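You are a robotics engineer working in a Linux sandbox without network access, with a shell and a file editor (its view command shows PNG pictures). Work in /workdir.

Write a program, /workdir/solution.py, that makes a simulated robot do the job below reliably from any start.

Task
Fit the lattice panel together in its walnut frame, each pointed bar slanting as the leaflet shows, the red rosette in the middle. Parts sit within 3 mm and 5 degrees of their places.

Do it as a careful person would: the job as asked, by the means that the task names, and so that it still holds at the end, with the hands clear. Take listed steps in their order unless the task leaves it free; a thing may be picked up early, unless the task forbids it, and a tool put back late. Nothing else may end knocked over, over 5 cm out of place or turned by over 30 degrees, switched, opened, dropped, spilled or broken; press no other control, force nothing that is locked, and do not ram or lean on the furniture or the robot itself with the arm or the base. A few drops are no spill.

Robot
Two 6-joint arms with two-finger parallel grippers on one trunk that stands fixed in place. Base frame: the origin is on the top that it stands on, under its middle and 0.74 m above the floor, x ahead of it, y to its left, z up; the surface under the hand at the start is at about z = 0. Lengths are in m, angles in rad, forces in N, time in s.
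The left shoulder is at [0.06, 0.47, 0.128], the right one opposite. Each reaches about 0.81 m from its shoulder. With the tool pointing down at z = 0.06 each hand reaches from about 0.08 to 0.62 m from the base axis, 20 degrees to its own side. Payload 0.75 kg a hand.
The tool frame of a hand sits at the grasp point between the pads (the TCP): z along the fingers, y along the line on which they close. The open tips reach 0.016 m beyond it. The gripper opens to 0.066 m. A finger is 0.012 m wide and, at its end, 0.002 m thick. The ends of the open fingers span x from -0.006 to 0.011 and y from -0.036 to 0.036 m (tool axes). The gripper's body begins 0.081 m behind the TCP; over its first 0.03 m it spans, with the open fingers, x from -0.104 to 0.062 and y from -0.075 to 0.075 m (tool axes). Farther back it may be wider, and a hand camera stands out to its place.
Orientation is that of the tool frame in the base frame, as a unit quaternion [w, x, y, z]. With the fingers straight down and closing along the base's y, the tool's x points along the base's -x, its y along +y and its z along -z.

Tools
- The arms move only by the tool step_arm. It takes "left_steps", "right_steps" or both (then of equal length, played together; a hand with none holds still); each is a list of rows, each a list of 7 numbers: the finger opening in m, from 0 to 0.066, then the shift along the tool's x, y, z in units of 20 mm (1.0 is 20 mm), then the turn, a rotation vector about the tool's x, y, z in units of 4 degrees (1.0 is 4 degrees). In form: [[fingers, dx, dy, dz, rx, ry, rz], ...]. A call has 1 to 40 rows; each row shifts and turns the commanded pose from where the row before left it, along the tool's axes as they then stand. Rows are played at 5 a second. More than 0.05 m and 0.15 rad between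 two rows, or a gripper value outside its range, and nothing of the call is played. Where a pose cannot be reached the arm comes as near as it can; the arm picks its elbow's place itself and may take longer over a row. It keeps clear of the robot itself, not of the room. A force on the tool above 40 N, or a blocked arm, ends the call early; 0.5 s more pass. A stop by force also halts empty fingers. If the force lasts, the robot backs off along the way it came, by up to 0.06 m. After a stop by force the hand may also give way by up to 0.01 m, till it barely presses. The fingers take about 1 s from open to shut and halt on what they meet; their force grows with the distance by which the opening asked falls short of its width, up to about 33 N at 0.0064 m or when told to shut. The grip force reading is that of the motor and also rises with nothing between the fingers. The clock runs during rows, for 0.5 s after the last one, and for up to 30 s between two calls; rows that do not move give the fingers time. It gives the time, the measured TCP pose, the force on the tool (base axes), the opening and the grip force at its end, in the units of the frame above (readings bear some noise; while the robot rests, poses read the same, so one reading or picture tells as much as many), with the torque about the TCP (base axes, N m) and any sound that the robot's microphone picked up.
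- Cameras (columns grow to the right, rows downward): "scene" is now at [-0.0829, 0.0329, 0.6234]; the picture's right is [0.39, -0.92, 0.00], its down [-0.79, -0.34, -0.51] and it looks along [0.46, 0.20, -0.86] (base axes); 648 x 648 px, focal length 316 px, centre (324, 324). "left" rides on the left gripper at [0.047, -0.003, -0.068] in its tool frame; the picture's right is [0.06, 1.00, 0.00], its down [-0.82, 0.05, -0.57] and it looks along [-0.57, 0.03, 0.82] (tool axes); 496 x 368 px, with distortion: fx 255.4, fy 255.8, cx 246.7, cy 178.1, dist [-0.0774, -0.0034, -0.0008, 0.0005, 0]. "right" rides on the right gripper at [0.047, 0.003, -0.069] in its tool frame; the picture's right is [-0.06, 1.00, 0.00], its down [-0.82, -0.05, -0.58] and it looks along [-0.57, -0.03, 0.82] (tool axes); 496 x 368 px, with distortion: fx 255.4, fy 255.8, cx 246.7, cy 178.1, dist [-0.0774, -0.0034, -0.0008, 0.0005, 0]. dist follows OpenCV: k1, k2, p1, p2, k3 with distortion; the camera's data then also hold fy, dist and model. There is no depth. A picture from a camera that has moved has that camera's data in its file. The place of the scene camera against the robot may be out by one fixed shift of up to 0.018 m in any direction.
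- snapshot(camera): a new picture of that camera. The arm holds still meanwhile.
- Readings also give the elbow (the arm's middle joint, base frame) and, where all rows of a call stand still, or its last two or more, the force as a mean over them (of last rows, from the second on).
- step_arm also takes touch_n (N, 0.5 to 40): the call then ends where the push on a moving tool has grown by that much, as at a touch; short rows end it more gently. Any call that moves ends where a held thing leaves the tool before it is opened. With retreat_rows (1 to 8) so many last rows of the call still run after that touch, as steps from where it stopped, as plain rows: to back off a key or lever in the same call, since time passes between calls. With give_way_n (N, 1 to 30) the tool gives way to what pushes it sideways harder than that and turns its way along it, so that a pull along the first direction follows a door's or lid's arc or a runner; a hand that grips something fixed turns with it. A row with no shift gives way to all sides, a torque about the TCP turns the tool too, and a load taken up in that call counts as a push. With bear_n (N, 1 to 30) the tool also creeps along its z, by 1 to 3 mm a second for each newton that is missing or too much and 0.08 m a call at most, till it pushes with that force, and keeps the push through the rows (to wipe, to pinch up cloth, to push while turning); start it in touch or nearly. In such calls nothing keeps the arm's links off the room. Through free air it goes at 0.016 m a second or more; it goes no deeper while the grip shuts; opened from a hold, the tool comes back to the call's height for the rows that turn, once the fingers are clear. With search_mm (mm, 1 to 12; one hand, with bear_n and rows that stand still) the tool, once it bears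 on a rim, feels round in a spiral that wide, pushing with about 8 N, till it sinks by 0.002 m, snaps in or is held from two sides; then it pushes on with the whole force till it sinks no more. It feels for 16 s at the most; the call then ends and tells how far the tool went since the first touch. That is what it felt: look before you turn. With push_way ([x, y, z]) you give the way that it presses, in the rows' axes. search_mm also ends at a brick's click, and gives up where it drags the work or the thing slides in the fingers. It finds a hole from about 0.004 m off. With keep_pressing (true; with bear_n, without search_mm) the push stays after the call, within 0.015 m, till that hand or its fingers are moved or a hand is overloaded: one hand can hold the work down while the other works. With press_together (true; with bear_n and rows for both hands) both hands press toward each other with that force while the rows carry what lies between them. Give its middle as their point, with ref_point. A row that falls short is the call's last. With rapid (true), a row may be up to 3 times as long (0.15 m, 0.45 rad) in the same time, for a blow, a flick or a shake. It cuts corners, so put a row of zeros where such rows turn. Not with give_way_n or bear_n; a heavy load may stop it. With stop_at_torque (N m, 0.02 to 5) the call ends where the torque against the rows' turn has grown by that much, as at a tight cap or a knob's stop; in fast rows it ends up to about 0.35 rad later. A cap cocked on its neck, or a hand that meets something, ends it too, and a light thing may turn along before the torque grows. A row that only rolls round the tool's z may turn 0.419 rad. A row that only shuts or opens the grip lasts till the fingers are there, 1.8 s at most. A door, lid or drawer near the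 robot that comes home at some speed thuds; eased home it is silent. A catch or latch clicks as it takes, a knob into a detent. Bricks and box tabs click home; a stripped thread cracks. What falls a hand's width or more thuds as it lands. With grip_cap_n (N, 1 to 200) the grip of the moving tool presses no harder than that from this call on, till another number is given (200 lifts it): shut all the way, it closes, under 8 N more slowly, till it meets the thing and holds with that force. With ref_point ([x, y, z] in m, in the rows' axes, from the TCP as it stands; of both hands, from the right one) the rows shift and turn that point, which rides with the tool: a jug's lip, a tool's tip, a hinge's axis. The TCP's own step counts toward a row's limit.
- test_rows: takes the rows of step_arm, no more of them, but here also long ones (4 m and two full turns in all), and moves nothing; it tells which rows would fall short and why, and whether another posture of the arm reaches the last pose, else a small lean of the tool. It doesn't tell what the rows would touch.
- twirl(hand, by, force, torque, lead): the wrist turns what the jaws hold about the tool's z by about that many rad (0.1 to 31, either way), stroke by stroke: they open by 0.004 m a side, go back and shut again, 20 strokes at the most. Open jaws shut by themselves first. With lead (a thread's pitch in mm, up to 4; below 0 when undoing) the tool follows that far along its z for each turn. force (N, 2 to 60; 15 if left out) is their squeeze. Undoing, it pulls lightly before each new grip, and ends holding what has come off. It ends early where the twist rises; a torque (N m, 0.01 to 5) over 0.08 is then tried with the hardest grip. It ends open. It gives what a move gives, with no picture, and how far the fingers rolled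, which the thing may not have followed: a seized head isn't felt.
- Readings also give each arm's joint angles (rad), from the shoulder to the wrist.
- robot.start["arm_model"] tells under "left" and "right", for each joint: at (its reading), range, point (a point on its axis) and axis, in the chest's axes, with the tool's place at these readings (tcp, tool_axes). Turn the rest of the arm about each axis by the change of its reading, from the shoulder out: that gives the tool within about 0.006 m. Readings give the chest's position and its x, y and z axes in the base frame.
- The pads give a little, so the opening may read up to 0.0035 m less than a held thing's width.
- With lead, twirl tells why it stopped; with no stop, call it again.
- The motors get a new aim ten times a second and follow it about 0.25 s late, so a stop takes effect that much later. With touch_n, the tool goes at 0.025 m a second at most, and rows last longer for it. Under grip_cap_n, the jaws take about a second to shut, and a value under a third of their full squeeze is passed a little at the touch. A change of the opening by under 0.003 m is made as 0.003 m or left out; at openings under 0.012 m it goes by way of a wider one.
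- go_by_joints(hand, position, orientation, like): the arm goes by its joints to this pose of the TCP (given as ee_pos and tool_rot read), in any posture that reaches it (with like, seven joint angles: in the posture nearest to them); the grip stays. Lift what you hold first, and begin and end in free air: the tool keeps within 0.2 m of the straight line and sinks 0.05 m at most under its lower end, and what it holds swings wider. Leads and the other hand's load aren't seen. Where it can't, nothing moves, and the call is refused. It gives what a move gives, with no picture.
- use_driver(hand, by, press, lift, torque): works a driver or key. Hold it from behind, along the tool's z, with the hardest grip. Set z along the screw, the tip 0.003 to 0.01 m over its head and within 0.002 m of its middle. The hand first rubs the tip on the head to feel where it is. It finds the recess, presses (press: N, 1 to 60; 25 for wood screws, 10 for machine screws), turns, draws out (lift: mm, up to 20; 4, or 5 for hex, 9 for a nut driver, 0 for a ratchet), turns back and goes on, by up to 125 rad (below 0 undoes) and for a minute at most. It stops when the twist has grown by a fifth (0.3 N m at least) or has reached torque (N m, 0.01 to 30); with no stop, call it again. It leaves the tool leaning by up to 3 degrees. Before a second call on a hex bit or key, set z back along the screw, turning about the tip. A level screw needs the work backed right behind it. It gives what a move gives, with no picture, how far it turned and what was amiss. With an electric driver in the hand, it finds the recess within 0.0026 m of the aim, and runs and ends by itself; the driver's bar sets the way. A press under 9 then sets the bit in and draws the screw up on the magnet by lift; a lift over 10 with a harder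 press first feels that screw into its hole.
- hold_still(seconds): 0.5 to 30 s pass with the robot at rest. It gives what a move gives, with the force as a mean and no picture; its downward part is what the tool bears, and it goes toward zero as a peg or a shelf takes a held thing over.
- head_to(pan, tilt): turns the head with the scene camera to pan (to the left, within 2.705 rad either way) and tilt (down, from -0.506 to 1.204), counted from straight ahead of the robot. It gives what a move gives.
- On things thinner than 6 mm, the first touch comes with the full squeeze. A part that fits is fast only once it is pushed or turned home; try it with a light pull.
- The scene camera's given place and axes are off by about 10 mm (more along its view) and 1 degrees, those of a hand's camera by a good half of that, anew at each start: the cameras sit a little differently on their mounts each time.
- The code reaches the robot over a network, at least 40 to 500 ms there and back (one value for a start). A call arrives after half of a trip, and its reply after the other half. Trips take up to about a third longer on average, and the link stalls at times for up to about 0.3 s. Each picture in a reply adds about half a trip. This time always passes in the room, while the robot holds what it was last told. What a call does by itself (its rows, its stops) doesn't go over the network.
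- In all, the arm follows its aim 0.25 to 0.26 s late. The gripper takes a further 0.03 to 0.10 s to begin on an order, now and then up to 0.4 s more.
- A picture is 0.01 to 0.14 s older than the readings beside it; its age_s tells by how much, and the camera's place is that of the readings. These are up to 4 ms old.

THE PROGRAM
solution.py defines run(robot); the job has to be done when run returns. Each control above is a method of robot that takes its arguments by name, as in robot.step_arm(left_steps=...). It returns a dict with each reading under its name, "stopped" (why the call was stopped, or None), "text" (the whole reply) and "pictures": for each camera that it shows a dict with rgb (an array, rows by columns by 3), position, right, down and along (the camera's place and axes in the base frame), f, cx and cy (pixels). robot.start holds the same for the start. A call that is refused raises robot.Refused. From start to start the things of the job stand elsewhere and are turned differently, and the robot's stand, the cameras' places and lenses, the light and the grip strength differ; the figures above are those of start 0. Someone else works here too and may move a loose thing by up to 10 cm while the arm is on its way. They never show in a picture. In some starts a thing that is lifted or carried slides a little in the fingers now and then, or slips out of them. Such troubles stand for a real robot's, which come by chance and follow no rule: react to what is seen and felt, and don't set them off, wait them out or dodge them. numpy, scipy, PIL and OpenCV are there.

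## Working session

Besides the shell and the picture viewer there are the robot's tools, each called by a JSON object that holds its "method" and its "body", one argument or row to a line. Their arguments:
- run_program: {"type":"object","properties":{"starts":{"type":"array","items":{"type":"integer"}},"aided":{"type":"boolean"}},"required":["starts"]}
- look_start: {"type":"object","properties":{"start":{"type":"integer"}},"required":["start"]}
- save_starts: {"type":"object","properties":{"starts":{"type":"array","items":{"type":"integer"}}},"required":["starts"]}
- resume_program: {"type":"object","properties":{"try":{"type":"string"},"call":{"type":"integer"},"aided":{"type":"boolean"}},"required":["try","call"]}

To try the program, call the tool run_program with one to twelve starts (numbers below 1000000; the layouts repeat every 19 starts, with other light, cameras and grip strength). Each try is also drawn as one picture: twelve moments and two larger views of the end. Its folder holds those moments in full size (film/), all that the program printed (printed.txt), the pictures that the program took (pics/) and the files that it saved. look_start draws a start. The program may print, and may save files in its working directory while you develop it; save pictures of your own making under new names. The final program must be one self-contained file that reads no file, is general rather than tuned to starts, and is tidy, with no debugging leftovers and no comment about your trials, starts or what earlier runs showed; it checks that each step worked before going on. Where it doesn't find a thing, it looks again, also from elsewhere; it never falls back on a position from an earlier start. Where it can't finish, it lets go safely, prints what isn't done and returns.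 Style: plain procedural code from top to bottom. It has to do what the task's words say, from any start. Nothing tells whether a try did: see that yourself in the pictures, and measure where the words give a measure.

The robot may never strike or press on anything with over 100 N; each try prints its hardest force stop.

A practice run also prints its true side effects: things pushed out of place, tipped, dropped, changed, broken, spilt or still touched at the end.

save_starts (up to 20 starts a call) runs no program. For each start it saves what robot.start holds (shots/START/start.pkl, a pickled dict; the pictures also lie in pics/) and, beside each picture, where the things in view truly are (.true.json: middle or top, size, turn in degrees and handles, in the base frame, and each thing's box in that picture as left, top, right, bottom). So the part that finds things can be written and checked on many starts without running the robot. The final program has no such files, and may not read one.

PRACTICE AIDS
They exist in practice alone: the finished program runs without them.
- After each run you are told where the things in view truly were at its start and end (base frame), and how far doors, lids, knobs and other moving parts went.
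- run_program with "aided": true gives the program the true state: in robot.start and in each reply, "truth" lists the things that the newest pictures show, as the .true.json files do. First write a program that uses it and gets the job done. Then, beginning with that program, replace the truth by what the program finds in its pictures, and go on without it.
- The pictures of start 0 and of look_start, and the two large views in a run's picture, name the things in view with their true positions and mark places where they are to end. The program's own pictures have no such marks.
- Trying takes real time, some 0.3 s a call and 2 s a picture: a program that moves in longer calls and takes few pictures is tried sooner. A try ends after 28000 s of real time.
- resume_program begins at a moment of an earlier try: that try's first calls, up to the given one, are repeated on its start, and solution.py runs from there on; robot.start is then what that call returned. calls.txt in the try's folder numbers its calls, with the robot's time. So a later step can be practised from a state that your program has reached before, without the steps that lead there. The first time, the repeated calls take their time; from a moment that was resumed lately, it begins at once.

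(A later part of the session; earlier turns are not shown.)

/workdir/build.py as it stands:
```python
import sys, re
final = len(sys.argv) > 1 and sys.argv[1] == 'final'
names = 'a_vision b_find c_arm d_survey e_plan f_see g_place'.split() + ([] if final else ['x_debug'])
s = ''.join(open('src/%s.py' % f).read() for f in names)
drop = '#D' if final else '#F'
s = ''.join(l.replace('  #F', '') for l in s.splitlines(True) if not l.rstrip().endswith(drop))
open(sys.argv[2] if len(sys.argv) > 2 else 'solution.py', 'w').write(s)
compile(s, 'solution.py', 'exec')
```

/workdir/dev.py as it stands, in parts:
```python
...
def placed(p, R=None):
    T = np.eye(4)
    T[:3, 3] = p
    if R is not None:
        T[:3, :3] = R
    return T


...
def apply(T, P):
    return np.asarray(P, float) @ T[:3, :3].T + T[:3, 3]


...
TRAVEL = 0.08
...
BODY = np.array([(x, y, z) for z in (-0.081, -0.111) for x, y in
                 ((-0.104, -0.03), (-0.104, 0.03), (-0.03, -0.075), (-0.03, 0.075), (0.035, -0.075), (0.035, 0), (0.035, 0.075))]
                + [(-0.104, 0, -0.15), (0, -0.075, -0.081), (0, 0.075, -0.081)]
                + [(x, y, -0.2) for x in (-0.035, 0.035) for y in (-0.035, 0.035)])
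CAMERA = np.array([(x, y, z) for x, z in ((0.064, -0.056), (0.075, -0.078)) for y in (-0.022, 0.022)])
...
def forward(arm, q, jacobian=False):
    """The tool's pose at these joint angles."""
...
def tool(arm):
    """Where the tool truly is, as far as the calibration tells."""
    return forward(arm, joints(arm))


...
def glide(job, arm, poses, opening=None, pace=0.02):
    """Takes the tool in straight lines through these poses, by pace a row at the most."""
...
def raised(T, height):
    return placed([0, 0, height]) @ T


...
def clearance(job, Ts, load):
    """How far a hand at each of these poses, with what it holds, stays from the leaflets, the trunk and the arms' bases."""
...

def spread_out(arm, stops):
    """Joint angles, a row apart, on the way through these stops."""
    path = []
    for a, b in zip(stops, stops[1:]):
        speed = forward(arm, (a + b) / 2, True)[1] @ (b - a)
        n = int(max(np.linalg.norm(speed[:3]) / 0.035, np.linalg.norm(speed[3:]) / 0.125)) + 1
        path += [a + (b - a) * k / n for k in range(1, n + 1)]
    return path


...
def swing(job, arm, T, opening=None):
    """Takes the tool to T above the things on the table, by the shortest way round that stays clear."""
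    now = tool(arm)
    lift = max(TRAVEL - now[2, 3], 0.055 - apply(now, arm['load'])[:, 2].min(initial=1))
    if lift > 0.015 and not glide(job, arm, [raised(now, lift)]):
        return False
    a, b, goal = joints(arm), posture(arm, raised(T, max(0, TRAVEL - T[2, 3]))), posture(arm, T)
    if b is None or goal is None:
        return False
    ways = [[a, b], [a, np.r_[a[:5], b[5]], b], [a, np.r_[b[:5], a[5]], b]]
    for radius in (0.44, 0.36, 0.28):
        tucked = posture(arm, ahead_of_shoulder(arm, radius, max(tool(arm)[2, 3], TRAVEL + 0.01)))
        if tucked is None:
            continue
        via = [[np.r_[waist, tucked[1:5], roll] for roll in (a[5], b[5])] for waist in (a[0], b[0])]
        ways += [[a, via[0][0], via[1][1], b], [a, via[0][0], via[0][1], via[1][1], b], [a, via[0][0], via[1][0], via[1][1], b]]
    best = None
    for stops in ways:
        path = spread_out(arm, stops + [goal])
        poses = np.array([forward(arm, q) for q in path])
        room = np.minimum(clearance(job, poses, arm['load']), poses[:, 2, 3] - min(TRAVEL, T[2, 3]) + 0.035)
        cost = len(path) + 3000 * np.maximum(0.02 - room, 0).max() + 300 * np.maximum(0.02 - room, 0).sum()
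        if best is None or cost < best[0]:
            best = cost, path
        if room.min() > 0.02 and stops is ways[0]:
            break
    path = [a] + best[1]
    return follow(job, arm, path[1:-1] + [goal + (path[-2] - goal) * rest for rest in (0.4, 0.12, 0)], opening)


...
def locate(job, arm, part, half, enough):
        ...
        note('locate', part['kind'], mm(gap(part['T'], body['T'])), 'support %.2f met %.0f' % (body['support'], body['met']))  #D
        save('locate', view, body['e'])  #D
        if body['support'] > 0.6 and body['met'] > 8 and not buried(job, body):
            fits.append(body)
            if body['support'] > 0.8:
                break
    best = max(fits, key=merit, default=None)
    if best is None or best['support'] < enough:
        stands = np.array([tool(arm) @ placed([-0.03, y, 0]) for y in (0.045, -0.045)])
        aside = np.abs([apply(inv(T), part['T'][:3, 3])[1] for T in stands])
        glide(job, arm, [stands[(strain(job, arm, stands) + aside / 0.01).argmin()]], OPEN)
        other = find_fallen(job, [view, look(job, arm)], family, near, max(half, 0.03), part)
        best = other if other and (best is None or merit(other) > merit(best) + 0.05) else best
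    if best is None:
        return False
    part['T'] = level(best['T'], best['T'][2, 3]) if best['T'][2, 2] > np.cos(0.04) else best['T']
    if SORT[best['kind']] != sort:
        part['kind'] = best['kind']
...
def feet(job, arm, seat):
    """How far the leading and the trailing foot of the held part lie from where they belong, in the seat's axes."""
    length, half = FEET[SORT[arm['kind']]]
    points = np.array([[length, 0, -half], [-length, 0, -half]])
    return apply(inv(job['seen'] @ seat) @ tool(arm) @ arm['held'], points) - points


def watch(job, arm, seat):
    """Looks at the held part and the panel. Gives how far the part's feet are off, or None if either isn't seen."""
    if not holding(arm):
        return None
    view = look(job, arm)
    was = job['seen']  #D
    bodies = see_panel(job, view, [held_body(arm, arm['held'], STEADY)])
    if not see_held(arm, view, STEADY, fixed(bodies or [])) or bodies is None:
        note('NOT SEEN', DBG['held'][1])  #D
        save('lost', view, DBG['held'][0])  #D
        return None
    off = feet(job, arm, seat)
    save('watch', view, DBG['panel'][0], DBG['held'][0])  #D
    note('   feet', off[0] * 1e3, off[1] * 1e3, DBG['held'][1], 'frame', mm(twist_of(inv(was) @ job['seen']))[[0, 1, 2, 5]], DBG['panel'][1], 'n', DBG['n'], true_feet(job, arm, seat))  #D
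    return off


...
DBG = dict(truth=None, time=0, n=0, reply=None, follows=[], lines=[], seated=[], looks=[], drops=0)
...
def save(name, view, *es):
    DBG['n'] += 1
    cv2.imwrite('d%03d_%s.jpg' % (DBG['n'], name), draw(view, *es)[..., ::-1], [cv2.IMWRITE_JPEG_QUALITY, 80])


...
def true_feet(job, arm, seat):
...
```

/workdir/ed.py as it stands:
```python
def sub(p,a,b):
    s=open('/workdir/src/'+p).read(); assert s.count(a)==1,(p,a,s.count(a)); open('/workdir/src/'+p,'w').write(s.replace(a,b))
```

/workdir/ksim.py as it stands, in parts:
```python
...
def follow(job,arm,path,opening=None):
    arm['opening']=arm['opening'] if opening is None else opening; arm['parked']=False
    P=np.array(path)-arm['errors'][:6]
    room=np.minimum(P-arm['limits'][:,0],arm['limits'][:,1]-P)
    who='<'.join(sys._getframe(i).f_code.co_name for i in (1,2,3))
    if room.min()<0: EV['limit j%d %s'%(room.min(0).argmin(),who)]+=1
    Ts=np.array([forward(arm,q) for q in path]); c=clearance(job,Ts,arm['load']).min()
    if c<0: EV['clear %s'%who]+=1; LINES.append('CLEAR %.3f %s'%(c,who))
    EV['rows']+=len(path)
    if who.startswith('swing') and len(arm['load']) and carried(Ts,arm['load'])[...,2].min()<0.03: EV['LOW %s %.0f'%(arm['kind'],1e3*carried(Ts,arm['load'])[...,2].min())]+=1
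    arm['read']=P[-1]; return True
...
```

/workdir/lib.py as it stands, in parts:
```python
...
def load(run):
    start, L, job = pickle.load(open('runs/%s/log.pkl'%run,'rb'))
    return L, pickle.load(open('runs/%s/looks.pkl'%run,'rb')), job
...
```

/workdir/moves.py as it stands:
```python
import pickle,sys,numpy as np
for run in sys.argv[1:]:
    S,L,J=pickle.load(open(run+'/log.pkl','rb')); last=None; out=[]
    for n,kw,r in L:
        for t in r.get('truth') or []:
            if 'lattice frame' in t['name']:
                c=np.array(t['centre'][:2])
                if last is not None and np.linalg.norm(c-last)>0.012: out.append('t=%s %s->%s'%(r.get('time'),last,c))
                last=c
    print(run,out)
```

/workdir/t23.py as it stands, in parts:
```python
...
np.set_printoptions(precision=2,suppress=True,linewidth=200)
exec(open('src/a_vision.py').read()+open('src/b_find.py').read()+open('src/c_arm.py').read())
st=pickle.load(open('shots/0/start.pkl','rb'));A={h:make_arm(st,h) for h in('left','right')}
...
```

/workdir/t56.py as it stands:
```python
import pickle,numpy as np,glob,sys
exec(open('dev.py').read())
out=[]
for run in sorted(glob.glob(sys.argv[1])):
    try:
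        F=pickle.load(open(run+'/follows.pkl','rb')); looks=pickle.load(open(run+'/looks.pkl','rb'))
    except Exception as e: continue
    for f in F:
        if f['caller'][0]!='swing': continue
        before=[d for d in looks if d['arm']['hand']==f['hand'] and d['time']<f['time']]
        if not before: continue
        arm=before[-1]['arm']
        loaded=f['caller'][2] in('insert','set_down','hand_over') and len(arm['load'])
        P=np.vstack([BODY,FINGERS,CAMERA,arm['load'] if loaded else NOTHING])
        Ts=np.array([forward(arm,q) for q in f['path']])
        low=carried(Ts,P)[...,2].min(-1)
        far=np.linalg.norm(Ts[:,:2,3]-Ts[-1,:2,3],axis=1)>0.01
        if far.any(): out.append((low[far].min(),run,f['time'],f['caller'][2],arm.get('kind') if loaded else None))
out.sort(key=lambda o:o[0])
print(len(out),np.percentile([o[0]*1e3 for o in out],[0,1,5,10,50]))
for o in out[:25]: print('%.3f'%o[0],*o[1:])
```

```bash
cd /workdir; mkdir -p old/src024; cp src/*.py old/src024/; cat ed.py; python3 - <<'E'
from ed import sub
sub('c_arm.py','''def spread_out(arm, stops):''','''def too_low(arm, T):
    """How far a hand at T has to rise so that it and its load pass over what lies on the table."""
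    return max(TRAVEL - T[2, 3], TRAVEL - 0.022 - apply(T, np.vstack([BODY, CAMERA, arm['load']]))[:, 2].min(), 0)


def aloft(arm, q):
    """These joint angles, with the shoulder raised if the hand or its load is too low."""
    for _ in range(3):
        T, J = forward(arm, q, True)
        q = q - np.eye(6)[1] * too_low(arm, T) / max(-J[2, 1], 0.15)
    return q


def spread_out(arm, stops):''')
sub('c_arm.py','''    now = tool(arm)
    lift = max(TRAVEL - now[2, 3], 0.055 - apply(now, arm['load'])[:, 2].min(initial=1))
    if lift > 0.015 and not glide(job, arm, [raised(now, lift)]):
''','''    lift = too_low(arm, tool(arm))
    if lift > 0.01 and not glide(job, arm, [raised(tool(arm), lift)]):
''')
sub('c_arm.py','''        path = spread_out(arm, stops + [goal])
        poses = np.array([forward(arm, q) for q in path])
        room = np.minimum(clearance(job, poses, arm['load']), poses[:, 2, 3] - min(TRAVEL, T[2, 3]) + 0.035)
''','''        path = [aloft(arm, q) for q in spread_out(arm, stops)]
        path += spread_out(arm, [path[-1], goal])
        room = clearance(job, np.array([forward(arm, q) for q in path]), arm['load'])
''')
E
python3 build.py dbg dev.py; python3 - <<'E'
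import pickle,numpy as np
S=pickle.load(open('/workdir/shots/300/start.pkl','rb'))
print(np.array(S['arm_model']['left']['range']))
E
sed -i "s/carried(Ts,arm\['load'\])\[...,2\].min()<0.03/carried(Ts[:-4],arm['load'])[...,2].min(initial=1)<0.04/" ksim.py
(python3 ksim.py 300 312 0 > ka.out &  python3 ksim.py 312 324 2 > kb.out; wait); cat ka.out kb.out
```

```text
def sub(p,a,b):
    s=open('/workdir/src/'+p).read(); assert s.count(a)==1,(p,a,s.count(a)); open('/workdir/src/'+p,'w').write(s.replace(a,b))
[[-3.05433  3.05433]
 [-1.81514  1.22173]
 [ 0.       0.     ]
 [ 0.03491  3.10669]
 [-3.05433  3.05433]
 [-1.8326   2.19911]
 [-3.05433  3.05433]]
300 300  OK {'rows': 2027, 'SET DOWN': 2}
301 301  OK {'rows': 1783}
302 302  OK {'rows': 1912, 'SET DOWN': 2}
303 303  OK {'rows': 1731}
304 304  OK {'rows': 1933, 'SET DOWN': 2}
305 305  OK {'rows': 1979, 'SET DOWN': 2}
306 306  OK {'rows': 1886, 'SET DOWN': 1}
307 307  OK {'rows': 1856, 'SET DOWN': 1}
308 308  OK {'rows': 1829, 'SET DOWN': 1}
309 309  OK {'rows': 1700}
310 310  OK {'rows': 1769}
311 311  OK {'rows': 1796}
312 2312 pp OK {'rows': 1808}
313 2313 pp OK {'rows': 1825, 'SET DOWN': 1}
314 2314 pp OK {'rows': 1781}
315 2315 pp OK {'rows': 1876, 'SET DOWN': 1}
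316 2316 pp OK {'rows': 1731}
317 2317 pp OK {'rows': 1762}
318 2318 pp OK {'rows': 1829}
319 2319 pp OK {'rows': 1900, 'SET DOWN': 1}
320 2320 pF OK {'rows': 1706}
321 2321 pp OK {'rows': 1794, 'SET DOWN': 1}
322 2322 Fp OK {'rows': 1876, 'SET DOWN': 1}
323 2323 pp OK {'rows': 1825, 'SET DOWN': 1}
```

```bash
cd /workdir; python3 - <<'E'
from ed import sub
sub('f_see.py','''        stands = np.array([tool(arm) @ placed([-0.03, y, 0]) for y in (0.045, -0.045)])
''','''        now = tool(arm)
        stands = np.array([placed(np.maximum(now[:3, :3] @ [-0.03, y, 0], [-1, -1, 0])) @ now for y in (0.045, -0.045)])
''')
sub('g_place.py','''    off = feet(job, arm, seat)
    save('watch', view, DBG['panel'][0], DBG['held'][0])  #D
''','''    off = feet(job, arm, seat)  #D
    save('watch', view, DBG['panel'][0], DBG['held'][0])  #D
''')
sub('g_place.py','''true_feet(job, arm, seat))  #D
    return off
''','''true_feet(job, arm, seat))  #D
    return feet(job, arm, seat)
''')
E
python3 build.py; python3 build.py dbg dev.py
```

```text
(no output)
```

{"method": "run_program", "body": {
  "starts": [419,423,424,425,426,427,428,429,430,431,432,433],
  "aided": true
}}

```text
start 419: the program ran to its end; ended at 954 s after 513 calls; force stops 0; side effects: none; picture: runs/025_start419/film.png
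truly, at the start (base frame, m): walnut lattice frame middle [0.305, 0.176, 0.011], turned -86.0 degrees; notched maple strip middle [0.346, 0.312, 0.009], turned 0.0 degrees; notched maple strip middle [0.271, 0.4, 0.009], turned -13.0 degrees; notched maple strip middle [0.401, 0.349, 0.009], turned -3.0 degrees; notched maple strip middle [0.391, 0.469, 0.009], turned -2.0 degrees; pointed oak bar middle [0.513, 0.012, 0.009], turned -19.0 degrees; pointed oak bar middle [0.372, -0.025, 0.009], turned 142.0 degrees; pointed oak bar middle [0.216, -0.263, 0.009], turned 4.0 degrees; pointed oak bar middle [0.434, -0.177, 0.009], turned -173.0 degrees; pointed oak bar middle [0.376, -0.255, 0.009], turned 157.0 degrees; pointed oak bar middle [0.281, -0.194, 0.009], turned 17.0 degrees; pointed oak bar middle [0.213, 0.013, 0.009], turned 10.0 degrees; pointed oak bar middle [0.312, -0.012, 0.009], turned 98.0 degrees; red rosette middle [0.411, 0.53, 0.013], turned -147.0 degrees; leaflet middle [0.62, 0.269, 0.133], turned -91.0 degrees; red caul middle [0.305, -0.315, 0.015], turned -90.0 degrees
truly, at the end (base frame, m): walnut lattice frame middle [0.324, 0.183, 0.011], turned -69.0 degrees; notched maple strip middle [0.354, 0.195, 0.015], turned -69.0 degrees; notched maple strip middle [0.336, 0.153, 0.015], turned -159.0 degrees; notched maple strip middle [0.294, 0.172, 0.015], turned -69.0 degrees; notched maple strip middle [0.313, 0.213, 0.015], turned -159.0 degrees; pointed oak bar middle [0.288, 0.1, 0.015], turned -24.0 degrees; pointed oak bar middle [0.242, 0.22, 0.015], turned 66.0 degrees; pointed oak bar middle [0.301, 0.243, 0.015], turned 66.0 degrees; pointed oak bar middle [0.407, 0.147, 0.015], turned -114.0 degrees; pointed oak bar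 middle [0.347, 0.124, 0.015], turned -114.0 degrees; pointed oak bar middle [0.384, 0.205, 0.015], turned 156.0 degrees; pointed oak bar middle [0.361, 0.266, 0.015], turned -24.0 degrees; pointed oak bar middle [0.265, 0.16, 0.015], turned 156.0 degrees; red rosette middle [0.324, 0.183, 0.019], turned 76.0 degrees; checkered strip middle [0.3, -0.488, 0.009], turned -90.0 degrees; checkered strip middle [0.306, -0.43, 0.009], turned 90.0 degrees
The panel is complete.
{'RETRY': 1, ' trail': 13, 'SET DOWN': 3, 'NOT SEEN': 1, 'NO PANEL': 1, 'FRAME MOVED': 1} cpu 119

start 423: the program ran to its end; ended at 745 s after 453 calls; force stops 0; side effects: none; picture: runs/025_start423/film.png
truly, at the start (base frame, m): walnut lattice frame middle [0.207, 0.037, 0.011], turned 171.0 degrees; notched maple strip middle [0.291, 0.215, 0.009], turned 173.0 degrees; notched maple strip middle [0.348, 0.307, 0.009], turned 7.0 degrees; notched maple strip middle [0.3, 0.258, 0.009], turned 2.0 degrees; notched maple strip middle [0.384, 0.357, 0.009], turned 3.0 degrees; pointed oak bar middle [0.399, 0.131, 0.009], turned 60.0 degrees; pointed oak bar middle [0.368, -0.098, 0.009], turned -67.0 degrees; pointed oak bar middle [0.504, -0.263, 0.009], turned -47.0 degrees; pointed oak bar middle [0.315, -0.231, 0.009], turned 103.0 degrees; pointed oak bar middle [0.188, -0.17, 0.009], turned 75.0 degrees; pointed oak bar middle [0.451, 0.007, 0.009], turned 61.0 degrees; pointed oak bar middle [0.407, -0.193, 0.009], turned -156.0 degrees; pointed oak bar middle [0.211, -0.346, 0.009], turned -147.0 degrees; red rosette middle [0.301, 0.455, 0.013], turned -151.0 degrees; red caul middle [0.305, -0.415, 0.015], turned -90.0 degrees; leaflet middle [0.608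, 0.027, 0.133], turned -87.0 degrees
truly, at the end (base frame, m): 
The panel is complete.
{' trail': 13} cpu 91

start 424: the program ran to its end; ended at 725 s after 452 calls; force stops 0; side effects: none; picture: runs/025_start424/film.png
truly, at the start (base frame, m): walnut lattice frame middle [0.366, 0.077, 0.011], turned -92.0 degrees; notched maple strip middle [0.305, 0.227, 0.009], turned 1.0 degrees; notched maple strip middle [0.323, 0.305, 0.009], turned 5.0 degrees; notched maple strip middle [0.352, 0.269, 0.009], turned 0.0 degrees; notched maple strip middle [0.322, 0.37, 0.009], turned -8.0 degrees; pointed oak bar middle [0.334, -0.337, 0.009], turned -52.0 degrees; pointed oak bar middle [0.109, -0.142, 0.009], turned -66.0 degrees; pointed oak bar middle [0.283, -0.247, 0.009], turned -6.0 degrees; pointed oak bar middle [0.263, -0.09, 0.009], turned -46.0 degrees; pointed oak bar middle [0.368, -0.094, 0.009], turned 140.0 degrees; pointed oak bar middle [0.151, 0.001, 0.009], turned 47.0 degrees; pointed oak bar middle [0.411, -0.213, 0.009], turned 178.0 degrees; pointed oak bar middle [0.169, -0.328, 0.009], turned 9.0 degrees; red rosette middle [0.242, 0.454, 0.013], turned 83.0 degrees; leaflet middle [0.606, 0.04, 0.133], turned -91.0 degrees; red caul middle [0.305, -0.415, 0.015], turned -90.0 degrees
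truly, at the end (base frame, m): walnut lattice frame middle [0.375, 0.072, 0.011], turned -91.0 degrees; notched maple strip middle [0.343, 0.073, 0.015], turned 89.0 degrees; notched maple strip middle [0.374, 0.04, 0.015], turned -1.0 degrees; notched maple strip middle [0.406, 0.071, 0.015], turned -91.0 degrees; notched maple strip middle [0.375, 0.104, 0.015], turned -1.0 degrees; pointed oak bar middle [0.312, 0.137, 0.015], turned 44.0 degrees; pointed oak bar middle [0.437, 0.007, 0.015], turned -136.0 degrees; pointed oak bar middle [0.311, 0.074, 0.015], turned 134.0 degrees; pointed oak bar middle [0.44, 0.134, 0.015], turned -46.0 degrees; pointed oak bar middle [0.439, 0.071, 0.015], turned 134.0 degrees; pointed oak bar middle [0.376, 0.136, 0.015], turned -136.0 degrees; pointed oak bar middle [0.373, 0.008, 0.015], turned -136.0 degrees; pointed oak bar middle [0.309, 0.009, 0.015], turned -46.0 degrees; red rosette middle [0.375, 0.072, 0.019], turned -75.0 degrees; red caul middle [0.305, -0.415, 0.015], turned -90.0 degrees; checkered strip middle [0.305, -0.472, 0.009], turned -90.0 degrees
The panel is complete.
{' trail': 13, ' ease': 1} cpu 91

start 425: the program ran to its end; ended at 829 s after 472 calls; force stops 0; side effects: none; picture: runs/025_start425/film.png
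truly, at the start (base frame, m): walnut lattice frame middle [0.358, 0.07, 0.011], turned -96.0 degrees; notched maple strip middle [0.364, 0.214, 0.009], turned 179.0 degrees; notched maple strip middle [0.335, 0.295, 0.009], turned 0.0 degrees; notched maple strip middle [0.35, 0.247, 0.009], turned 0.0 degrees; notched maple strip middle [0.293, 0.361, 0.009], turned 5.0 degrees; pointed oak bar middle [0.284, -0.154, 0.009], turned 4.0 degrees; pointed oak bar middle [0.385, -0.281, 0.009], turned -53.0 degrees; pointed oak bar middle [0.213, -0.282, 0.009], turned -138.0 degrees; pointed oak bar middle [0.151, -0.043, 0.009], turned -163.0 degrees; pointed oak bar middle [0.308, -0.071, 0.009], turned -178.0 degrees; pointed oak bar middle [0.44, -0.125, 0.009], turned 124.0 degrees; pointed oak bar middle [0.425, -0.362, 0.009], turned -34.0 degrees; pointed oak bar middle [0.372, -0.214, 0.009], turned -7.0 degrees; red rosette middle [0.24, 0.427, 0.013], turned 81.0 degrees; leaflet middle [0.6, 0.013, 0.133], turned -93.0 degrees; red caul middle [0.305, -0.415, 0.015], turned -90.0 degrees
truly, at the end (base frame, m): walnut lattice frame middle [0.362, 0.083, 0.011], turned -99.0 degrees; notched maple strip middle [0.393, 0.078, 0.015], turned 81.0 degrees; notched maple strip middle [0.357, 0.051, 0.015], turned -9.0 degrees; notched maple strip middle [0.33, 0.088, 0.015], turned -99.0 degrees; notched maple strip middle [0.367, 0.114, 0.015], turned -9.0 degrees; pointed oak bar middle [0.425, 0.072, 0.015], turned -54.0 degrees; pointed oak bar middle [0.308, 0.156, 0.015], turned -144.0 degrees; pointed oak bar middle [0.415, 0.009, 0.015], turned -145.0 degrees; pointed oak bar middle [0.372, 0.146, 0.015], turned 36.0 degrees; pointed oak bar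 middle [0.435, 0.135, 0.015], turned 126.0 degrees; pointed oak bar middle [0.298, 0.092, 0.015], turned -53.0 degrees; pointed oak bar middle [0.351, 0.019, 0.015], turned -144.0 degrees; pointed oak bar middle [0.288, 0.029, 0.015], turned 127.0 degrees; red rosette middle [0.361, 0.082, 0.019], turned -63.0 degrees; red caul middle [0.305, -0.415, 0.015], turned -90.0 degrees; checkered strip middle [0.305, -0.472, 0.009], turned -90.0 degrees
The panel is complete.
{'RETRY': 1, 'lead again': 1, ' trail': 14, ' ease': 2} cpu 95

start 426: the program ran to its end; ended at 966 s after 487 calls; force stops 0; side effects: none; picture: runs/025_start426/film.png
truly, at the start (base frame, m): walnut lattice frame middle [0.346, 0.061, 0.011], turned -87.0 degrees; notched maple strip middle [0.307, 0.235, 0.009], turned 16.0 degrees; notched maple strip middle [0.332, 0.303, 0.009], turned 8.0 degrees; notched maple strip middle [0.436, 0.396, 0.009], turned -172.0 degrees; notched maple strip middle [0.33, 0.345, 0.009], turned 0.0 degrees; pointed oak bar middle [0.248, -0.08, 0.009], turned -176.0 degrees; pointed oak bar middle [0.268, -0.244, 0.009], turned -162.0 degrees; pointed oak bar middle [0.128, -0.296, 0.009], turned -16.0 degrees; pointed oak bar middle [0.462, -0.121, 0.009], turned 96.0 degrees; pointed oak bar middle [0.378, -0.326, 0.009], turned 49.0 degrees; pointed oak bar middle [0.121, -0.165, 0.009], turned 170.0 degrees; pointed oak bar middle [0.177, 0.142, 0.009], turned -61.0 degrees; pointed oak bar middle [0.416, -0.224, 0.009], turned 161.0 degrees; red rosette middle [0.374, 0.473, 0.013], turned 112.0 degrees; leaflet middle [0.61, 0.021, 0.133], turned -94.0 degrees; red caul middle [0.305, -0.415, 0.015], turned -90.0 degrees
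truly, at the end (base frame, m): walnut lattice frame middle [0.357, 0.063, 0.011], turned -90.0 degrees; notched maple strip middle [0.324, 0.063, 0.015], turned 90.0 degrees; notched maple strip middle [0.357, 0.095, 0.015], turned 180.0 degrees; notched maple strip middle [0.389, 0.063, 0.015], turned 90.0 degrees; notched maple strip middle [0.356, 0.031, 0.015], turned 0.0 degrees; pointed oak bar middle [0.421, 0.063, 0.015], turned 135.0 degrees; pointed oak bar middle [0.292, 0.0, 0.015], turned -45.0 degrees; pointed oak bar middle [0.358, 0.128, 0.015], turned -136.0 degrees; pointed oak bar middle [0.356, -0.001, 0.015], turned -136.0 degrees; pointed oak bar middle [0.42, -0.001, 0.015], turned 45.0 degrees; pointed oak bar middle [0.293, 0.064, 0.015], turned 135.0 degrees; pointed oak bar middle [0.421, 0.127, 0.015], turned -45.0 degrees; pointed oak bar middle [0.293, 0.128, 0.015], turned -135.0 degrees; red rosette middle [0.357, 0.064, 0.019], turned -47.0 degrees; red caul middle [0.305, -0.415, 0.015], turned -90.0 degrees; checkered strip middle [0.305, -0.472, 0.009], turned -90.0 degrees
The panel is complete.
{'RETRY': 2, ' trail': 15, ' ease': 3, ' back': 1} cpu 98

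start 427: the program ran to its end; ended at 1072 s after 647 calls; force stops 0; side effects: none; picture: runs/025_start427/film.png
truly, at the start (base frame, m): walnut lattice frame middle [0.208, -0.06, 0.011], turned -180.0 degrees; notched maple strip middle [0.414, 0.034, 0.009], turned -137.0 degrees; notched maple strip middle [0.312, 0.207, 0.009], turned 0.0 degrees; notched maple strip middle [0.424, 0.16, 0.009], turned 5.0 degrees; notched maple strip middle [0.284, 0.253, 0.009], turned -3.0 degrees; pointed oak bar middle [0.432, -0.396, 0.009], turned -88.0 degrees; pointed oak bar middle [0.483, -0.282, 0.009], turned -64.0 degrees; pointed oak bar middle [0.4, -0.104, 0.009], turned -22.0 degrees; pointed oak bar middle [0.244, -0.338, 0.009], turned -34.0 degrees; pointed oak bar middle [0.11, -0.242, 0.009], turned -8.0 degrees; pointed oak bar middle [0.218, -0.439, 0.009], turned -175.0 degrees; pointed oak bar middle [0.369, -0.415, 0.009], turned 8.0 degrees; pointed oak bar middle [0.345, -0.226, 0.009], turned -97.0 degrees; red rosette middle [0.385, 0.33, 0.013], turned -33.0 degrees; red caul middle [0.305, -0.515, 0.015], turned -90.0 degrees; checkered strip middle [0.305, -0.572, 0.009], turned -90.0 degrees
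truly, at the end (base frame, m): walnut lattice frame middle [0.217, -0.051, 0.011], turned -173.0 degrees; notched maple strip middle [0.186, -0.055, 0.015], turned -83.0 degrees; notched maple strip middle [0.221, -0.083, 0.015], turned -173.0 degrees; notched maple strip middle [0.249, -0.048, 0.015], turned -83.0 degrees; notched maple strip middle [0.213, -0.019, 0.015], turned -173.0 degrees; pointed oak bar middle [0.289, -0.107, 0.015], turned -128.0 degrees; pointed oak bar middle [0.147, 0.005, 0.015], turned -128.0 degrees; pointed oak bar middle [0.273, 0.02, 0.015], turned 142.0 degrees; pointed oak bar middle [0.21, 0.013, 0.015], turned -128.0 degrees; pointed oak bar middle [0.154, -0.059, 0.015], turned -38.0 degrees; pointed oak bar middle [0.281, -0.043, 0.015], turned -38.0 degrees; pointed oak bar middle [0.162, -0.122, 0.015], turned 142.0 degrees; pointed oak bar middle [0.225, -0.115, 0.015], turned -128.0 degrees; red rosette middle [0.217, -0.051, 0.019], turned -160.0 degrees; red caul middle [0.305, -0.515, 0.015], turned -90.0 degrees; checkered strip middle [0.305, -0.572, 0.009], turned -90.0 degrees
The panel is complete.
{'RETRY': 8, ' trail': 24, ' ease': 7, 'SET DOWN': 1, ' back': 8} cpu 127

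start 428: the program ran to its end; ended at 816 s after 467 calls; force stops 0; side effects: none; picture: runs/025_start428/film.png
truly, at the start (base frame, m): walnut lattice frame middle [0.374, 0.041, 0.011], turned -87.0 degrees; notched maple strip middle [0.263, 0.207, 0.009], turned -167.0 degrees; notched maple strip middle [0.298, 0.291, 0.009], turned -1.0 degrees; notched maple strip middle [0.334, 0.257, 0.009], turned -1.0 degrees; notched maple strip middle [0.334, 0.382, 0.009], turned -34.0 degrees; pointed oak bar middle [0.122, -0.113, 0.009], turned 59.0 degrees; pointed oak bar middle [0.29, -0.097, 0.009], turned 2.0 degrees; pointed oak bar middle [0.242, -0.262, 0.009], turned -122.0 degrees; pointed oak bar middle [0.541, -0.258, 0.009], turned 81.0 degrees; pointed oak bar middle [0.159, 0.067, 0.009], turned 128.0 degrees; pointed oak bar middle [0.303, -0.33, 0.009], turned 179.0 degrees; pointed oak bar middle [0.325, -0.179, 0.009], turned -116.0 degrees; pointed oak bar middle [0.395, -0.176, 0.009], turned -117.0 degrees; red rosette middle [0.512, 0.447, 0.013], turned -178.0 degrees; leaflet middle [0.603, 0.06, 0.133], turned -90.0 degrees; red caul middle [0.305, -0.415, 0.015], turned -90.0 degrees
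truly, at the end (base frame, m): walnut lattice frame middle [0.376, 0.037, 0.011], turned -88.0 degrees; notched maple strip middle [0.344, 0.036, 0.015], turned 92.0 degrees; notched maple strip middle [0.376, 0.005, 0.015], turned 2.0 degrees; notched maple strip middle [0.408, 0.038, 0.015], turned -88.0 degrees; notched maple strip middle [0.375, 0.069, 0.015], turned 2.0 degrees; pointed oak bar middle [0.311, 0.035, 0.015], turned -43.0 degrees; pointed oak bar middle [0.44, 0.038, 0.015], turned -43.0 degrees; pointed oak bar middle [0.314, -0.029, 0.015], turned -44.0 degrees; pointed oak bar middle [0.374, 0.101, 0.015], turned 47.0 degrees; pointed oak bar middle [0.438, 0.102, 0.015], turned 137.0 degrees; pointed oak bar middle [0.442, -0.025, 0.015], turned -134.0 degrees; pointed oak bar middle [0.377, -0.027, 0.015], turned -133.0 degrees; pointed oak bar middle [0.31, 0.099, 0.015], turned -134.0 degrees; red rosette middle [0.376, 0.037, 0.019], turned 23.0 degrees; checkered strip middle [0.305, -0.472, 0.009], turned -90.0 degrees; red caul middle [0.305, -0.415, 0.015], turned -90.0 degrees
The panel is complete.
{' trail': 14, 'BLOCKED': 1} cpu 96

start 429: the program ran to its end; ended at 876 s after 462 calls; force stops 0; side effects: none; picture: runs/025_start429/film.png
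truly, at the start (base frame, m): walnut lattice frame middle [0.33, 0.15, 0.011], turned -90.0 degrees; notched maple strip middle [0.29, 0.345, 0.009], turned -17.0 degrees; notched maple strip middle [0.36, 0.416, 0.009], turned 1.0 degrees; notched maple strip middle [0.206, 0.291, 0.009], turned -180.0 degrees; notched maple strip middle [0.305, 0.467, 0.009], turned 15.0 degrees; pointed oak bar middle [0.23, -0.113, 0.009], turned 87.0 degrees; pointed oak bar middle [0.301, -0.035, 0.009], turned 2.0 degrees; pointed oak bar middle [0.349, -0.109, 0.009], turned 117.0 degrees; pointed oak bar middle [0.077, -0.109, 0.009], turned -128.0 degrees; pointed oak bar middle [0.155, -0.272, 0.009], turned 119.0 degrees; pointed oak bar middle [0.136, 0.141, 0.009], turned -39.0 degrees; pointed oak bar middle [0.318, -0.238, 0.009], turned -106.0 degrees; pointed oak bar middle [0.499, -0.019, 0.009], turned 93.0 degrees; red rosette middle [0.345, 0.581, 0.013], turned 110.0 degrees; red caul middle [0.305, -0.315, 0.015], turned -90.0 degrees; checkered strip middle [0.305, -0.372, 0.009], turned -90.0 degrees
truly, at the end (base frame, m): walnut lattice frame middle [0.335, 0.145, 0.011], turned -91.0 degrees; notched maple strip middle [0.303, 0.146, 0.015], turned -91.0 degrees; notched maple strip middle [0.334, 0.113, 0.015], turned 179.0 degrees; notched maple strip middle [0.366, 0.144, 0.015], turned -91.0 degrees; notched maple strip middle [0.336, 0.177, 0.015], turned -1.0 degrees; pointed oak bar middle [0.272, 0.211, 0.015], turned 44.0 degrees; pointed oak bar middle [0.399, 0.144, 0.015], turned -46.0 degrees; pointed oak bar middle [0.336, 0.209, 0.015], turned 43.0 degrees; pointed oak bar middle [0.4, 0.207, 0.015], turned 134.0 degrees; pointed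 oak bar middle [0.333, 0.082, 0.015], turned 44.0 degrees; pointed oak bar middle [0.271, 0.147, 0.015], turned -46.0 degrees; pointed oak bar middle [0.397, 0.08, 0.015], turned -137.0 degrees; pointed oak bar middle [0.269, 0.083, 0.015], turned 133.0 degrees; red rosette middle [0.334, 0.145, 0.019], turned -52.0 degrees; checkered strip middle [0.3, -0.488, 0.009], turned -90.0 degrees; checkered strip middle [0.306, -0.43, 0.009], turned 90.0 degrees
The panel is complete.
{' trail': 13, ' ease': 1, 'SET DOWN': 1} cpu 97

start 430: the program ran to its end; ended at 856 s after 445 calls; force stops 0; side effects: none; picture: runs/025_start430/film.png
truly, at the start (base frame, m): walnut lattice frame middle [0.33, 0.15, 0.011], turned -90.0 degrees; notched maple strip middle [0.383, 0.314, 0.009], turned 5.0 degrees; notched maple strip middle [0.252, 0.39, 0.009], turned -2.0 degrees; notched maple strip middle [0.338, 0.279, 0.009], turned 0.0 degrees; notched maple strip middle [0.283, 0.454, 0.009], turned 4.0 degrees; pointed oak bar middle [0.168, 0.168, 0.009], turned -159.0 degrees; pointed oak bar middle [0.141, 0.082, 0.009], turned -127.0 degrees; pointed oak bar middle [0.19, -0.1, 0.009], turned -88.0 degrees; pointed oak bar middle [0.06, -0.077, 0.009], turned -152.0 degrees; pointed oak bar middle [0.366, -0.151, 0.009], turned 67.0 degrees; pointed oak bar middle [0.47, -0.131, 0.009], turned -34.0 degrees; pointed oak bar middle [0.306, -0.02, 0.009], turned -9.0 degrees; pointed oak bar middle [0.433, -0.009, 0.009], turned -43.0 degrees; red rosette middle [0.503, 0.486, 0.013], turned 129.0 degrees; leaflet middle [0.606, 0.15, 0.133], turned -89.0 degrees; red caul middle [0.305, -0.315, 0.015], turned -90.0 degrees
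truly, at the end (base frame, m): walnut lattice frame middle [0.336, 0.147, 0.011], turned -93.0 degrees; notched maple strip middle [0.304, 0.149, 0.015], turned -93.0 degrees; notched maple strip middle [0.334, 0.116, 0.015], turned 177.0 degrees; notched maple strip middle [0.368, 0.146, 0.015], turned -93.0 degrees; notched maple strip middle [0.338, 0.179, 0.015], turned 177.0 degrees; pointed oak bar middle [0.404, 0.208, 0.015], turned 132.0 degrees; pointed oak bar middle [0.4, 0.144, 0.015], turned -47.0 degrees; pointed oak bar middle [0.339, 0.211, 0.015], turned -138.0 degrees; pointed oak bar middle [0.269, 0.088, 0.015], turned 132.0 degrees; pointed oak bar middle [0.333, 0.084, 0.015], turned 42.0 degrees; pointed oak bar middle [0.397, 0.081, 0.015], turned 41.0 degrees; pointed oak bar middle [0.273, 0.151, 0.015], turned -48.0 degrees; pointed oak bar middle [0.276, 0.215, 0.015], turned -138.0 degrees; red rosette middle [0.336, 0.147, 0.019], turned -31.0 degrees; checkered strip middle [0.3, -0.488, 0.009], turned -90.0 degrees; checkered strip middle [0.306, -0.43, 0.009], turned 90.0 degrees
The panel is complete.
{' trail': 13} cpu 91

start 431: the program ran to its end; ended at 831 s after 451 calls; force stops 0; side effects: none; picture: runs/025_start431/film.png
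truly, at the start (base frame, m): walnut lattice frame middle [0.341, 0.041, 0.011], turned 1.0 degrees; notched maple strip middle [0.291, 0.185, 0.009], turned 179.0 degrees; notched maple strip middle [0.268, 0.299, 0.009], turned -6.0 degrees; notched maple strip middle [0.253, 0.233, 0.009], turned 7.0 degrees; notched maple strip middle [0.288, 0.372, 0.009], turned 2.0 degrees; pointed oak bar middle [0.101, 0.043, 0.009], turned 2.0 degrees; pointed oak bar middle [0.192, 0.031, 0.009], turned 73.0 degrees; pointed oak bar middle [0.416, -0.126, 0.009], turned -51.0 degrees; pointed oak bar middle [0.356, -0.293, 0.009], turned 131.0 degrees; pointed oak bar middle [0.446, -0.21, 0.009], turned -140.0 degrees; pointed oak bar middle [0.154, -0.171, 0.009], turned -103.0 degrees; pointed oak bar middle [0.266, -0.33, 0.009], turned -19.0 degrees; pointed oak bar middle [0.228, -0.208, 0.009], turned 150.0 degrees; red rosette middle [0.383, 0.431, 0.013], turned -108.0 degrees; leaflet middle [0.599, 0.116, 0.133], turned -84.0 degrees; red caul middle [0.305, -0.415, 0.015], turned -90.0 degrees
truly, at the end (base frame, m): walnut lattice frame middle [0.338, 0.04, 0.011], turned 2.0 degrees; notched maple strip middle [0.37, 0.042, 0.015], turned 92.0 degrees; notched maple strip middle [0.34, 0.008, 0.015], turned 2.0 degrees; notched maple strip middle [0.306, 0.039, 0.015], turned 92.0 degrees; notched maple strip middle [0.337, 0.072, 0.015], turned -178.0 degrees; pointed oak bar middle [0.402, 0.042, 0.015], turned 137.0 degrees; pointed oak bar middle [0.4, 0.107, 0.015], turned 138.0 degrees; pointed oak bar middle [0.272, 0.102, 0.015], turned -132.0 degrees; pointed oak bar middle [0.336, 0.105, 0.015], turned 48.0 degrees; pointed oak bar middle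 [0.405, -0.021, 0.015], turned -133.0 degrees; pointed oak bar middle [0.275, 0.038, 0.015], turned -43.0 degrees; pointed oak bar middle [0.277, -0.026, 0.015], turned 137.0 degrees; pointed oak bar middle [0.341, -0.024, 0.015], turned 48.0 degrees; red rosette middle [0.338, 0.04, 0.019], turned 97.0 degrees; red caul middle [0.305, -0.415, 0.015], turned -90.0 degrees; checkered strip middle [0.305, -0.472, 0.009], turned -90.0 degrees
The panel is complete.
{' trail': 13} cpu 92

start 432: the program ran to its end; ended at 1048 s after 476 calls; force stops 0; side effects: none; picture: runs/025_start432/film.png
truly, at the start (base frame, m): walnut lattice frame middle [0.343, 0.061, 0.011], turned -84.0 degrees; notched maple strip middle [0.302, 0.205, 0.009], turned -2.0 degrees; notched maple strip middle [0.307, 0.288, 0.009], turned 2.0 degrees; notched maple strip middle [0.351, 0.24, 0.009], turned -176.0 degrees; notched maple strip middle [0.312, 0.343, 0.009], turned -10.0 degrees; pointed oak bar middle [0.135, -0.111, 0.009], turned 156.0 degrees; pointed oak bar middle [0.335, -0.214, 0.009], turned -90.0 degrees; pointed oak bar middle [0.263, -0.31, 0.009], turned 172.0 degrees; pointed oak bar middle [0.204, -0.178, 0.009], turned 0.0 degrees; pointed oak bar middle [0.165, -0.007, 0.009], turned 56.0 degrees; pointed oak bar middle [0.4, -0.145, 0.009], turned 0.0 degrees; pointed oak bar middle [0.214, -0.245, 0.009], turned 67.0 degrees; pointed oak bar middle [0.447, -0.263, 0.009], turned -175.0 degrees; red rosette middle [0.366, 0.431, 0.013], turned 156.0 degrees; leaflet middle [0.585, -0.024, 0.133], turned -94.0 degrees; red caul middle [0.305, -0.415, 0.015], turned -90.0 degrees
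truly, at the end (base frame, m): walnut lattice frame middle [0.351, 0.055, 0.011], turned -86.0 degrees; notched maple strip middle [0.319, 0.052, 0.015], turned -86.0 degrees; notched maple strip middle [0.354, 0.022, 0.015], turned 4.0 degrees; notched maple strip middle [0.383, 0.057, 0.015], turned 95.0 degrees; notched maple strip middle [0.349, 0.086, 0.015], turned -176.0 degrees; pointed oak bar middle [0.411, 0.123, 0.015], turned -40.0 degrees; pointed oak bar middle [0.42, -0.004, 0.015], turned -131.0 degrees; pointed oak bar middle [0.347, 0.118, 0.015], turned -130.0 degrees; pointed oak bar middle [0.293, -0.014, 0.015], turned 139.0 degrees; pointed oak bar middle [0.415, 0.059, 0.015], turned 140.0 degrees; pointed oak bar middle [0.283, 0.113, 0.015], turned 50.0 degrees; pointed oak bar middle [0.357, -0.009, 0.015], turned 50.0 degrees; pointed oak bar middle [0.288, 0.049, 0.015], turned -41.0 degrees; red rosette middle [0.352, 0.055, 0.019], turned 4.0 degrees; red caul middle [0.305, -0.415, 0.015], turned -90.0 degrees; checkered strip middle [0.305, -0.472, 0.009], turned -90.0 degrees
The panel is complete.
{' trail': 13, ' ease': 1, 'STOP': 1, 'LOST': 1, 'search': 1} cpu 140

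start 433: the program ran to its end; ended at 982 s after 546 calls; force stops 0; side effects: none; picture: runs/025_start433/film.png
truly, at the start (base frame, m): walnut lattice frame middle [0.359, 0.156, 0.011], turned -81.0 degrees; notched maple strip middle [0.107, 0.151, 0.009], turned -121.0 degrees; notched maple strip middle [0.36, 0.356, 0.009], turned 9.0 degrees; notched maple strip middle [0.35, 0.307, 0.009], turned 4.0 degrees; notched maple strip middle [0.366, 0.434, 0.009], turned 1.0 degrees; pointed oak bar middle [0.372, -0.027, 0.009], turned 171.0 degrees; pointed oak bar middle [0.372, -0.306, 0.009], turned 25.0 degrees; pointed oak bar middle [0.483, -0.143, 0.009], turned 141.0 degrees; pointed oak bar middle [0.271, -0.17, 0.009], turned -127.0 degrees; pointed oak bar middle [0.102, 0.006, 0.009], turned 146.0 degrees; pointed oak bar middle [0.086, -0.133, 0.009], turned 163.0 degrees; pointed oak bar middle [0.198, 0.053, 0.009], turned -110.0 degrees; pointed oak bar middle [0.256, -0.245, 0.009], turned 7.0 degrees; red rosette middle [0.217, 0.463, 0.013], turned -85.0 degrees; leaflet middle [0.607, 0.13, 0.133], turned -93.0 degrees; red caul middle [0.305, -0.365, 0.015], turned -90.0 degrees
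truly, at the end (base frame, m): 
The panel is complete.
{'RETRY': 3, ' trail': 17, ' ease': 6, 'LOST': 1, 'SET DOWN': 2, 'UNSEATED': 1, 'search': 1, ' back': 1} cpu 153
```

```bash
cd /workdir; python3 measure.py runs/025_*; python3 moves.py runs/025_* | grep -v "\[\]"; python3 t56.py 'runs/025_*' | head -8; for s in 419 428 432 433; do echo == $s; grep -n -B7 -A3 "LOST\|NO PANEL\|BLOCKED\|UNSEATED\|STOP" runs/025_start$s/notes.txt | cut -c1-220; done
```

```text
runs/025_start419 13 13 parts, worst xy 1.0 z 0.3 turn 0  //\ \.\ \//
runs/025_start423 13 13 parts, worst xy 0.6 z 0.3 turn 0  //\ \.\ \//
runs/025_start424 13 13 parts, worst xy 1.1 z 0.3 turn 0  //\ \.\ \//
runs/025_start425 13 13 parts, worst xy 1.4 z 0.3 turn 1  //\ \.\ \//
runs/025_start426 13 13 parts, worst xy 1.4 z 0.3 turn 1  //\ \.\ \//
runs/025_start427 13 13 parts, worst xy 1.4 z 0.3 turn 0  //\ \.\ \//
runs/025_start428 13 13 parts, worst xy 1.2 z 0.3 turn 1  //\ \.\ \//
runs/025_start429 13 13 parts, worst xy 1.3 z 0.3 turn 1  //\ \.\ \//
runs/025_start430 13 13 parts, worst xy 1.6 z 0.3 turn 1  //\ \.\ \//
runs/025_start431 13 13 parts, worst xy 1.1 z 0.3 turn 1  //\ \.\ \//
runs/025_start432 13 13 parts, worst xy 1.8 z 0.3 turn 1  //\ \.\ \//
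runs/025_start433 13 13 parts, worst xy 1.4 z 0.3 turn 1  //\ \.\ \//
runs/025_start419 ['t=287.4 [0.308 0.179]->[0.254 0.173]', 't=296.4 [0.254 0.174]->[0.368 0.206]', 't=316.6 [0.368 0.206]->[0.323 0.181]']
718 [55.3 56.5 57.5 58.5 79.7]
0.055 runs/025_start428 655.1 insert bar
0.056 runs/025_start427 359.6 insert upper
0.056 runs/025_start430 746.1 insert bar
0.056 runs/025_start423 700.5 insert bar
0.056 runs/025_start427 834.0 insert bar
0.056 runs/025_start424 669.5 insert bar
0.056 runs/025_start432 674.2 insert bar
== 419
87- 264 move strip [272.5 399.5   9. ] -> [  0. -32.] left pitch -12 cost 1.2 direct 1.2
88- 271 locate strip [ 0.1 -1.  -0.1  0.7 -0.3 -0.1] support 0.98 met 51
89- 271 notch 0.00 0.75 [180]
90- 274 locate upper [ 0.3 -0.3  0.6  0.   0.1  0. ] support 0.99 met 23
91- 277 at grasp [ 0.2 -0.3  0.   0.   0.   0.1] [1.3, 0.8, 2.3]
92- 278 width 6.9
93- 280 held slid [-0.5  0.5 -0.5 -0.  -0.1 -0.2] 0.97 0.97 18 width 6.9
94: 287 NO PANEL 0.04 6
95- 287 NOT SEEN slid [  3.6  -0.3 -21.8   0.  -10.6   0.2] 0.38 0.96 27
96- 303 survey [370.3 204.3] ['strip', 'bar', 'bar', 'bar', 'bar', 'bar', 'bar', 'bar', 'bar', 'rosette']
97- 317 FRAME MOVED [-46.9 -24.8   0.1   0.1   0.1  -8.6]
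== 428
284- 722    feet [0.2 0.5 1.2] [0.2 0.2 2.1] slid [-0.  -0.   0.3  0.   0.2  0. ] 0.84 0.89 25 frame [ 0.5  0.4  0.2 -0.1] 0.88 112 n 152 true [-0.4  0.5  1.7] tilt 0
285- 724    feet [ 0.7 -0.  -0.5] [ 0.7 -0.5 -0.5] slid [-0.   0.  -0.1 -0.  -0.  -0. ] 0.98 0.98 27 frame [-0.1  0.2 -0.2 -0. ] 0.89 118 n 153 true [ 0.3 -0.2 -0.3] tilt 0
286- 724   release [-0.5 -0.5]
287- 729   after ok 0.96/23/-0.5 drift [ 1.  -6.4]
288- 729 move bar [293. -93.   9.] -> [64.  0.] left pitch 12 cost 9.3 direct 9.3
289- 740 locate bar [ 0.3  0.1 -1.8 -0.1 -0.6  3.1] support 0.98 met 39
290- 742 locate bar [ 0.2  0.4  0.3  0.2 -0.9  0.1] support 0.99 met 42
291: 746 BLOCKED [ 0.1  4.1 -8.6  1.1  0.3  0.1]
292- 747 move bar [293.5 -92.5   7.5] -> [64.  0.] left pitch 23 cost 16.9 direct 16.9
293- 750 locate bar [-1.   0.   0.4  0.1 -0.3 -0.2] support 0.96 met 32
294- 752 locate bar [ 0.7 -0.  -0.6  0.1 -0.8  0.3] support 0.95 met 41
== 432
87- 296   release [-0.1  0.1]
88- 303   after ok 0.98/19/-1.3 drift [-0.1  2.1]
89- 303 move upper [318.  342.    8.3] -> [ 0. 32.] left pitch 0 cost 0.0 direct 0.0
90- 308 locate upper [ 0.1 -0.   0.3 -0.1  0.   0. ] support 0.99 met 26
91- 311 locate upper [-0.2  0.1  0.1 -0.1  0.  -0. ] support 0.99 met 28
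92- 316 at grasp [ 0.4  0.5  0.3 -0.1  0.1  0.2] [2.3, 0.1, 2.1]
93- 317 width 6.7
94: 320 STOP stopped in row 4 (left hand): the held thing left the tool; the commanded pose is now the measured one ['stopped in row 4 (left hand): the held thing left the tool; the commanded pose is now the measured one
95- 320 held slid [ 0.1  0.  -0.2 -0.  -0.2 -0. ] 0.98 0.98 23 width 0.0
96: 320 LOST 0.0
97- 333 survey [350.3  64.3] ['strip', 'bar', 'bar', 'bar', 'bar', 'bar', 'bar', 'bar', 'bar', 'rosette']
98- 355 inspect 0.99/52/-1.3 0.98/47/-1.4 - 0.97/31/-1.3 - - - - - - - - -
99- 361 inspect 0.99/45/-1.4 0.98/47/-1.2 - 0.98/28/-2.0 - . - - - - - - -
== 433
52- 158    feet [ 0.1 -0.4  9.2] [ 0.5  0.2 21.4] slid [ 0.1 -0.   0.1  0.   0.1  0. ] 0.99 0.99 55 frame [ 0.1  0.1 -0.1 -0. ] 0.88 97 n 18 true [ 1.1  0.2 15.7] tilt 3
53- 158   trail
54- 166    feet [-0.4 -0.2  3.3] [-0.2 -0.3 11.1] slid [-0.1  0.   0.2  0.   0.1 -0. ] 0.99 0.99 55 frame [ 1.6 -2.4 -0.  -0.2] 0.86 85 n 19 true [0.1 0.4 7.7] tilt 2
55- 166   down
56- 168    feet [-0.7 -0.6  2.5] [-0.7 -0.5  2.4] slid [ 0.1  0.1  0.1 -0.   0.  -0.1] 0.98 0.98 55 frame [0.1 0.  0.1 0. ] 0.82 73 n 20 true [-1.1 -0.4  2.7] tilt 0
57- 170    feet [-0.8 -0.4 -0.7] [-0.8 -0.4  0.4] slid [-0.   0.   0.2 -0.   0.1 -0. ] 0.98 0.98 55 frame [ 0.  -0.5 -0.2 -0. ] 0.86 73 n 21 true [-0.1 -0.6 -0.3] tilt 0
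58- 170   release [-0.7  0.4]
59: 174   after UNSEATED 0.95/69/2.6 drift [ 3.4 -3.2]
60: 174 LOST 0.0661
61- 184 survey [370.3 156.3] ['strip', 'strip', 'bar', 'bar', 'bar', 'bar', 'bar', 'bar', 'bar', 'bar', 'rosette']
62- 205 inspect 0.99/50/-1.3 0.98/47/-1.3 - - - - - - - - . - -
63- 210 inspect 0.95/47/-1.3 0.97/49/-0.9 - - - . - - - - - - -
```

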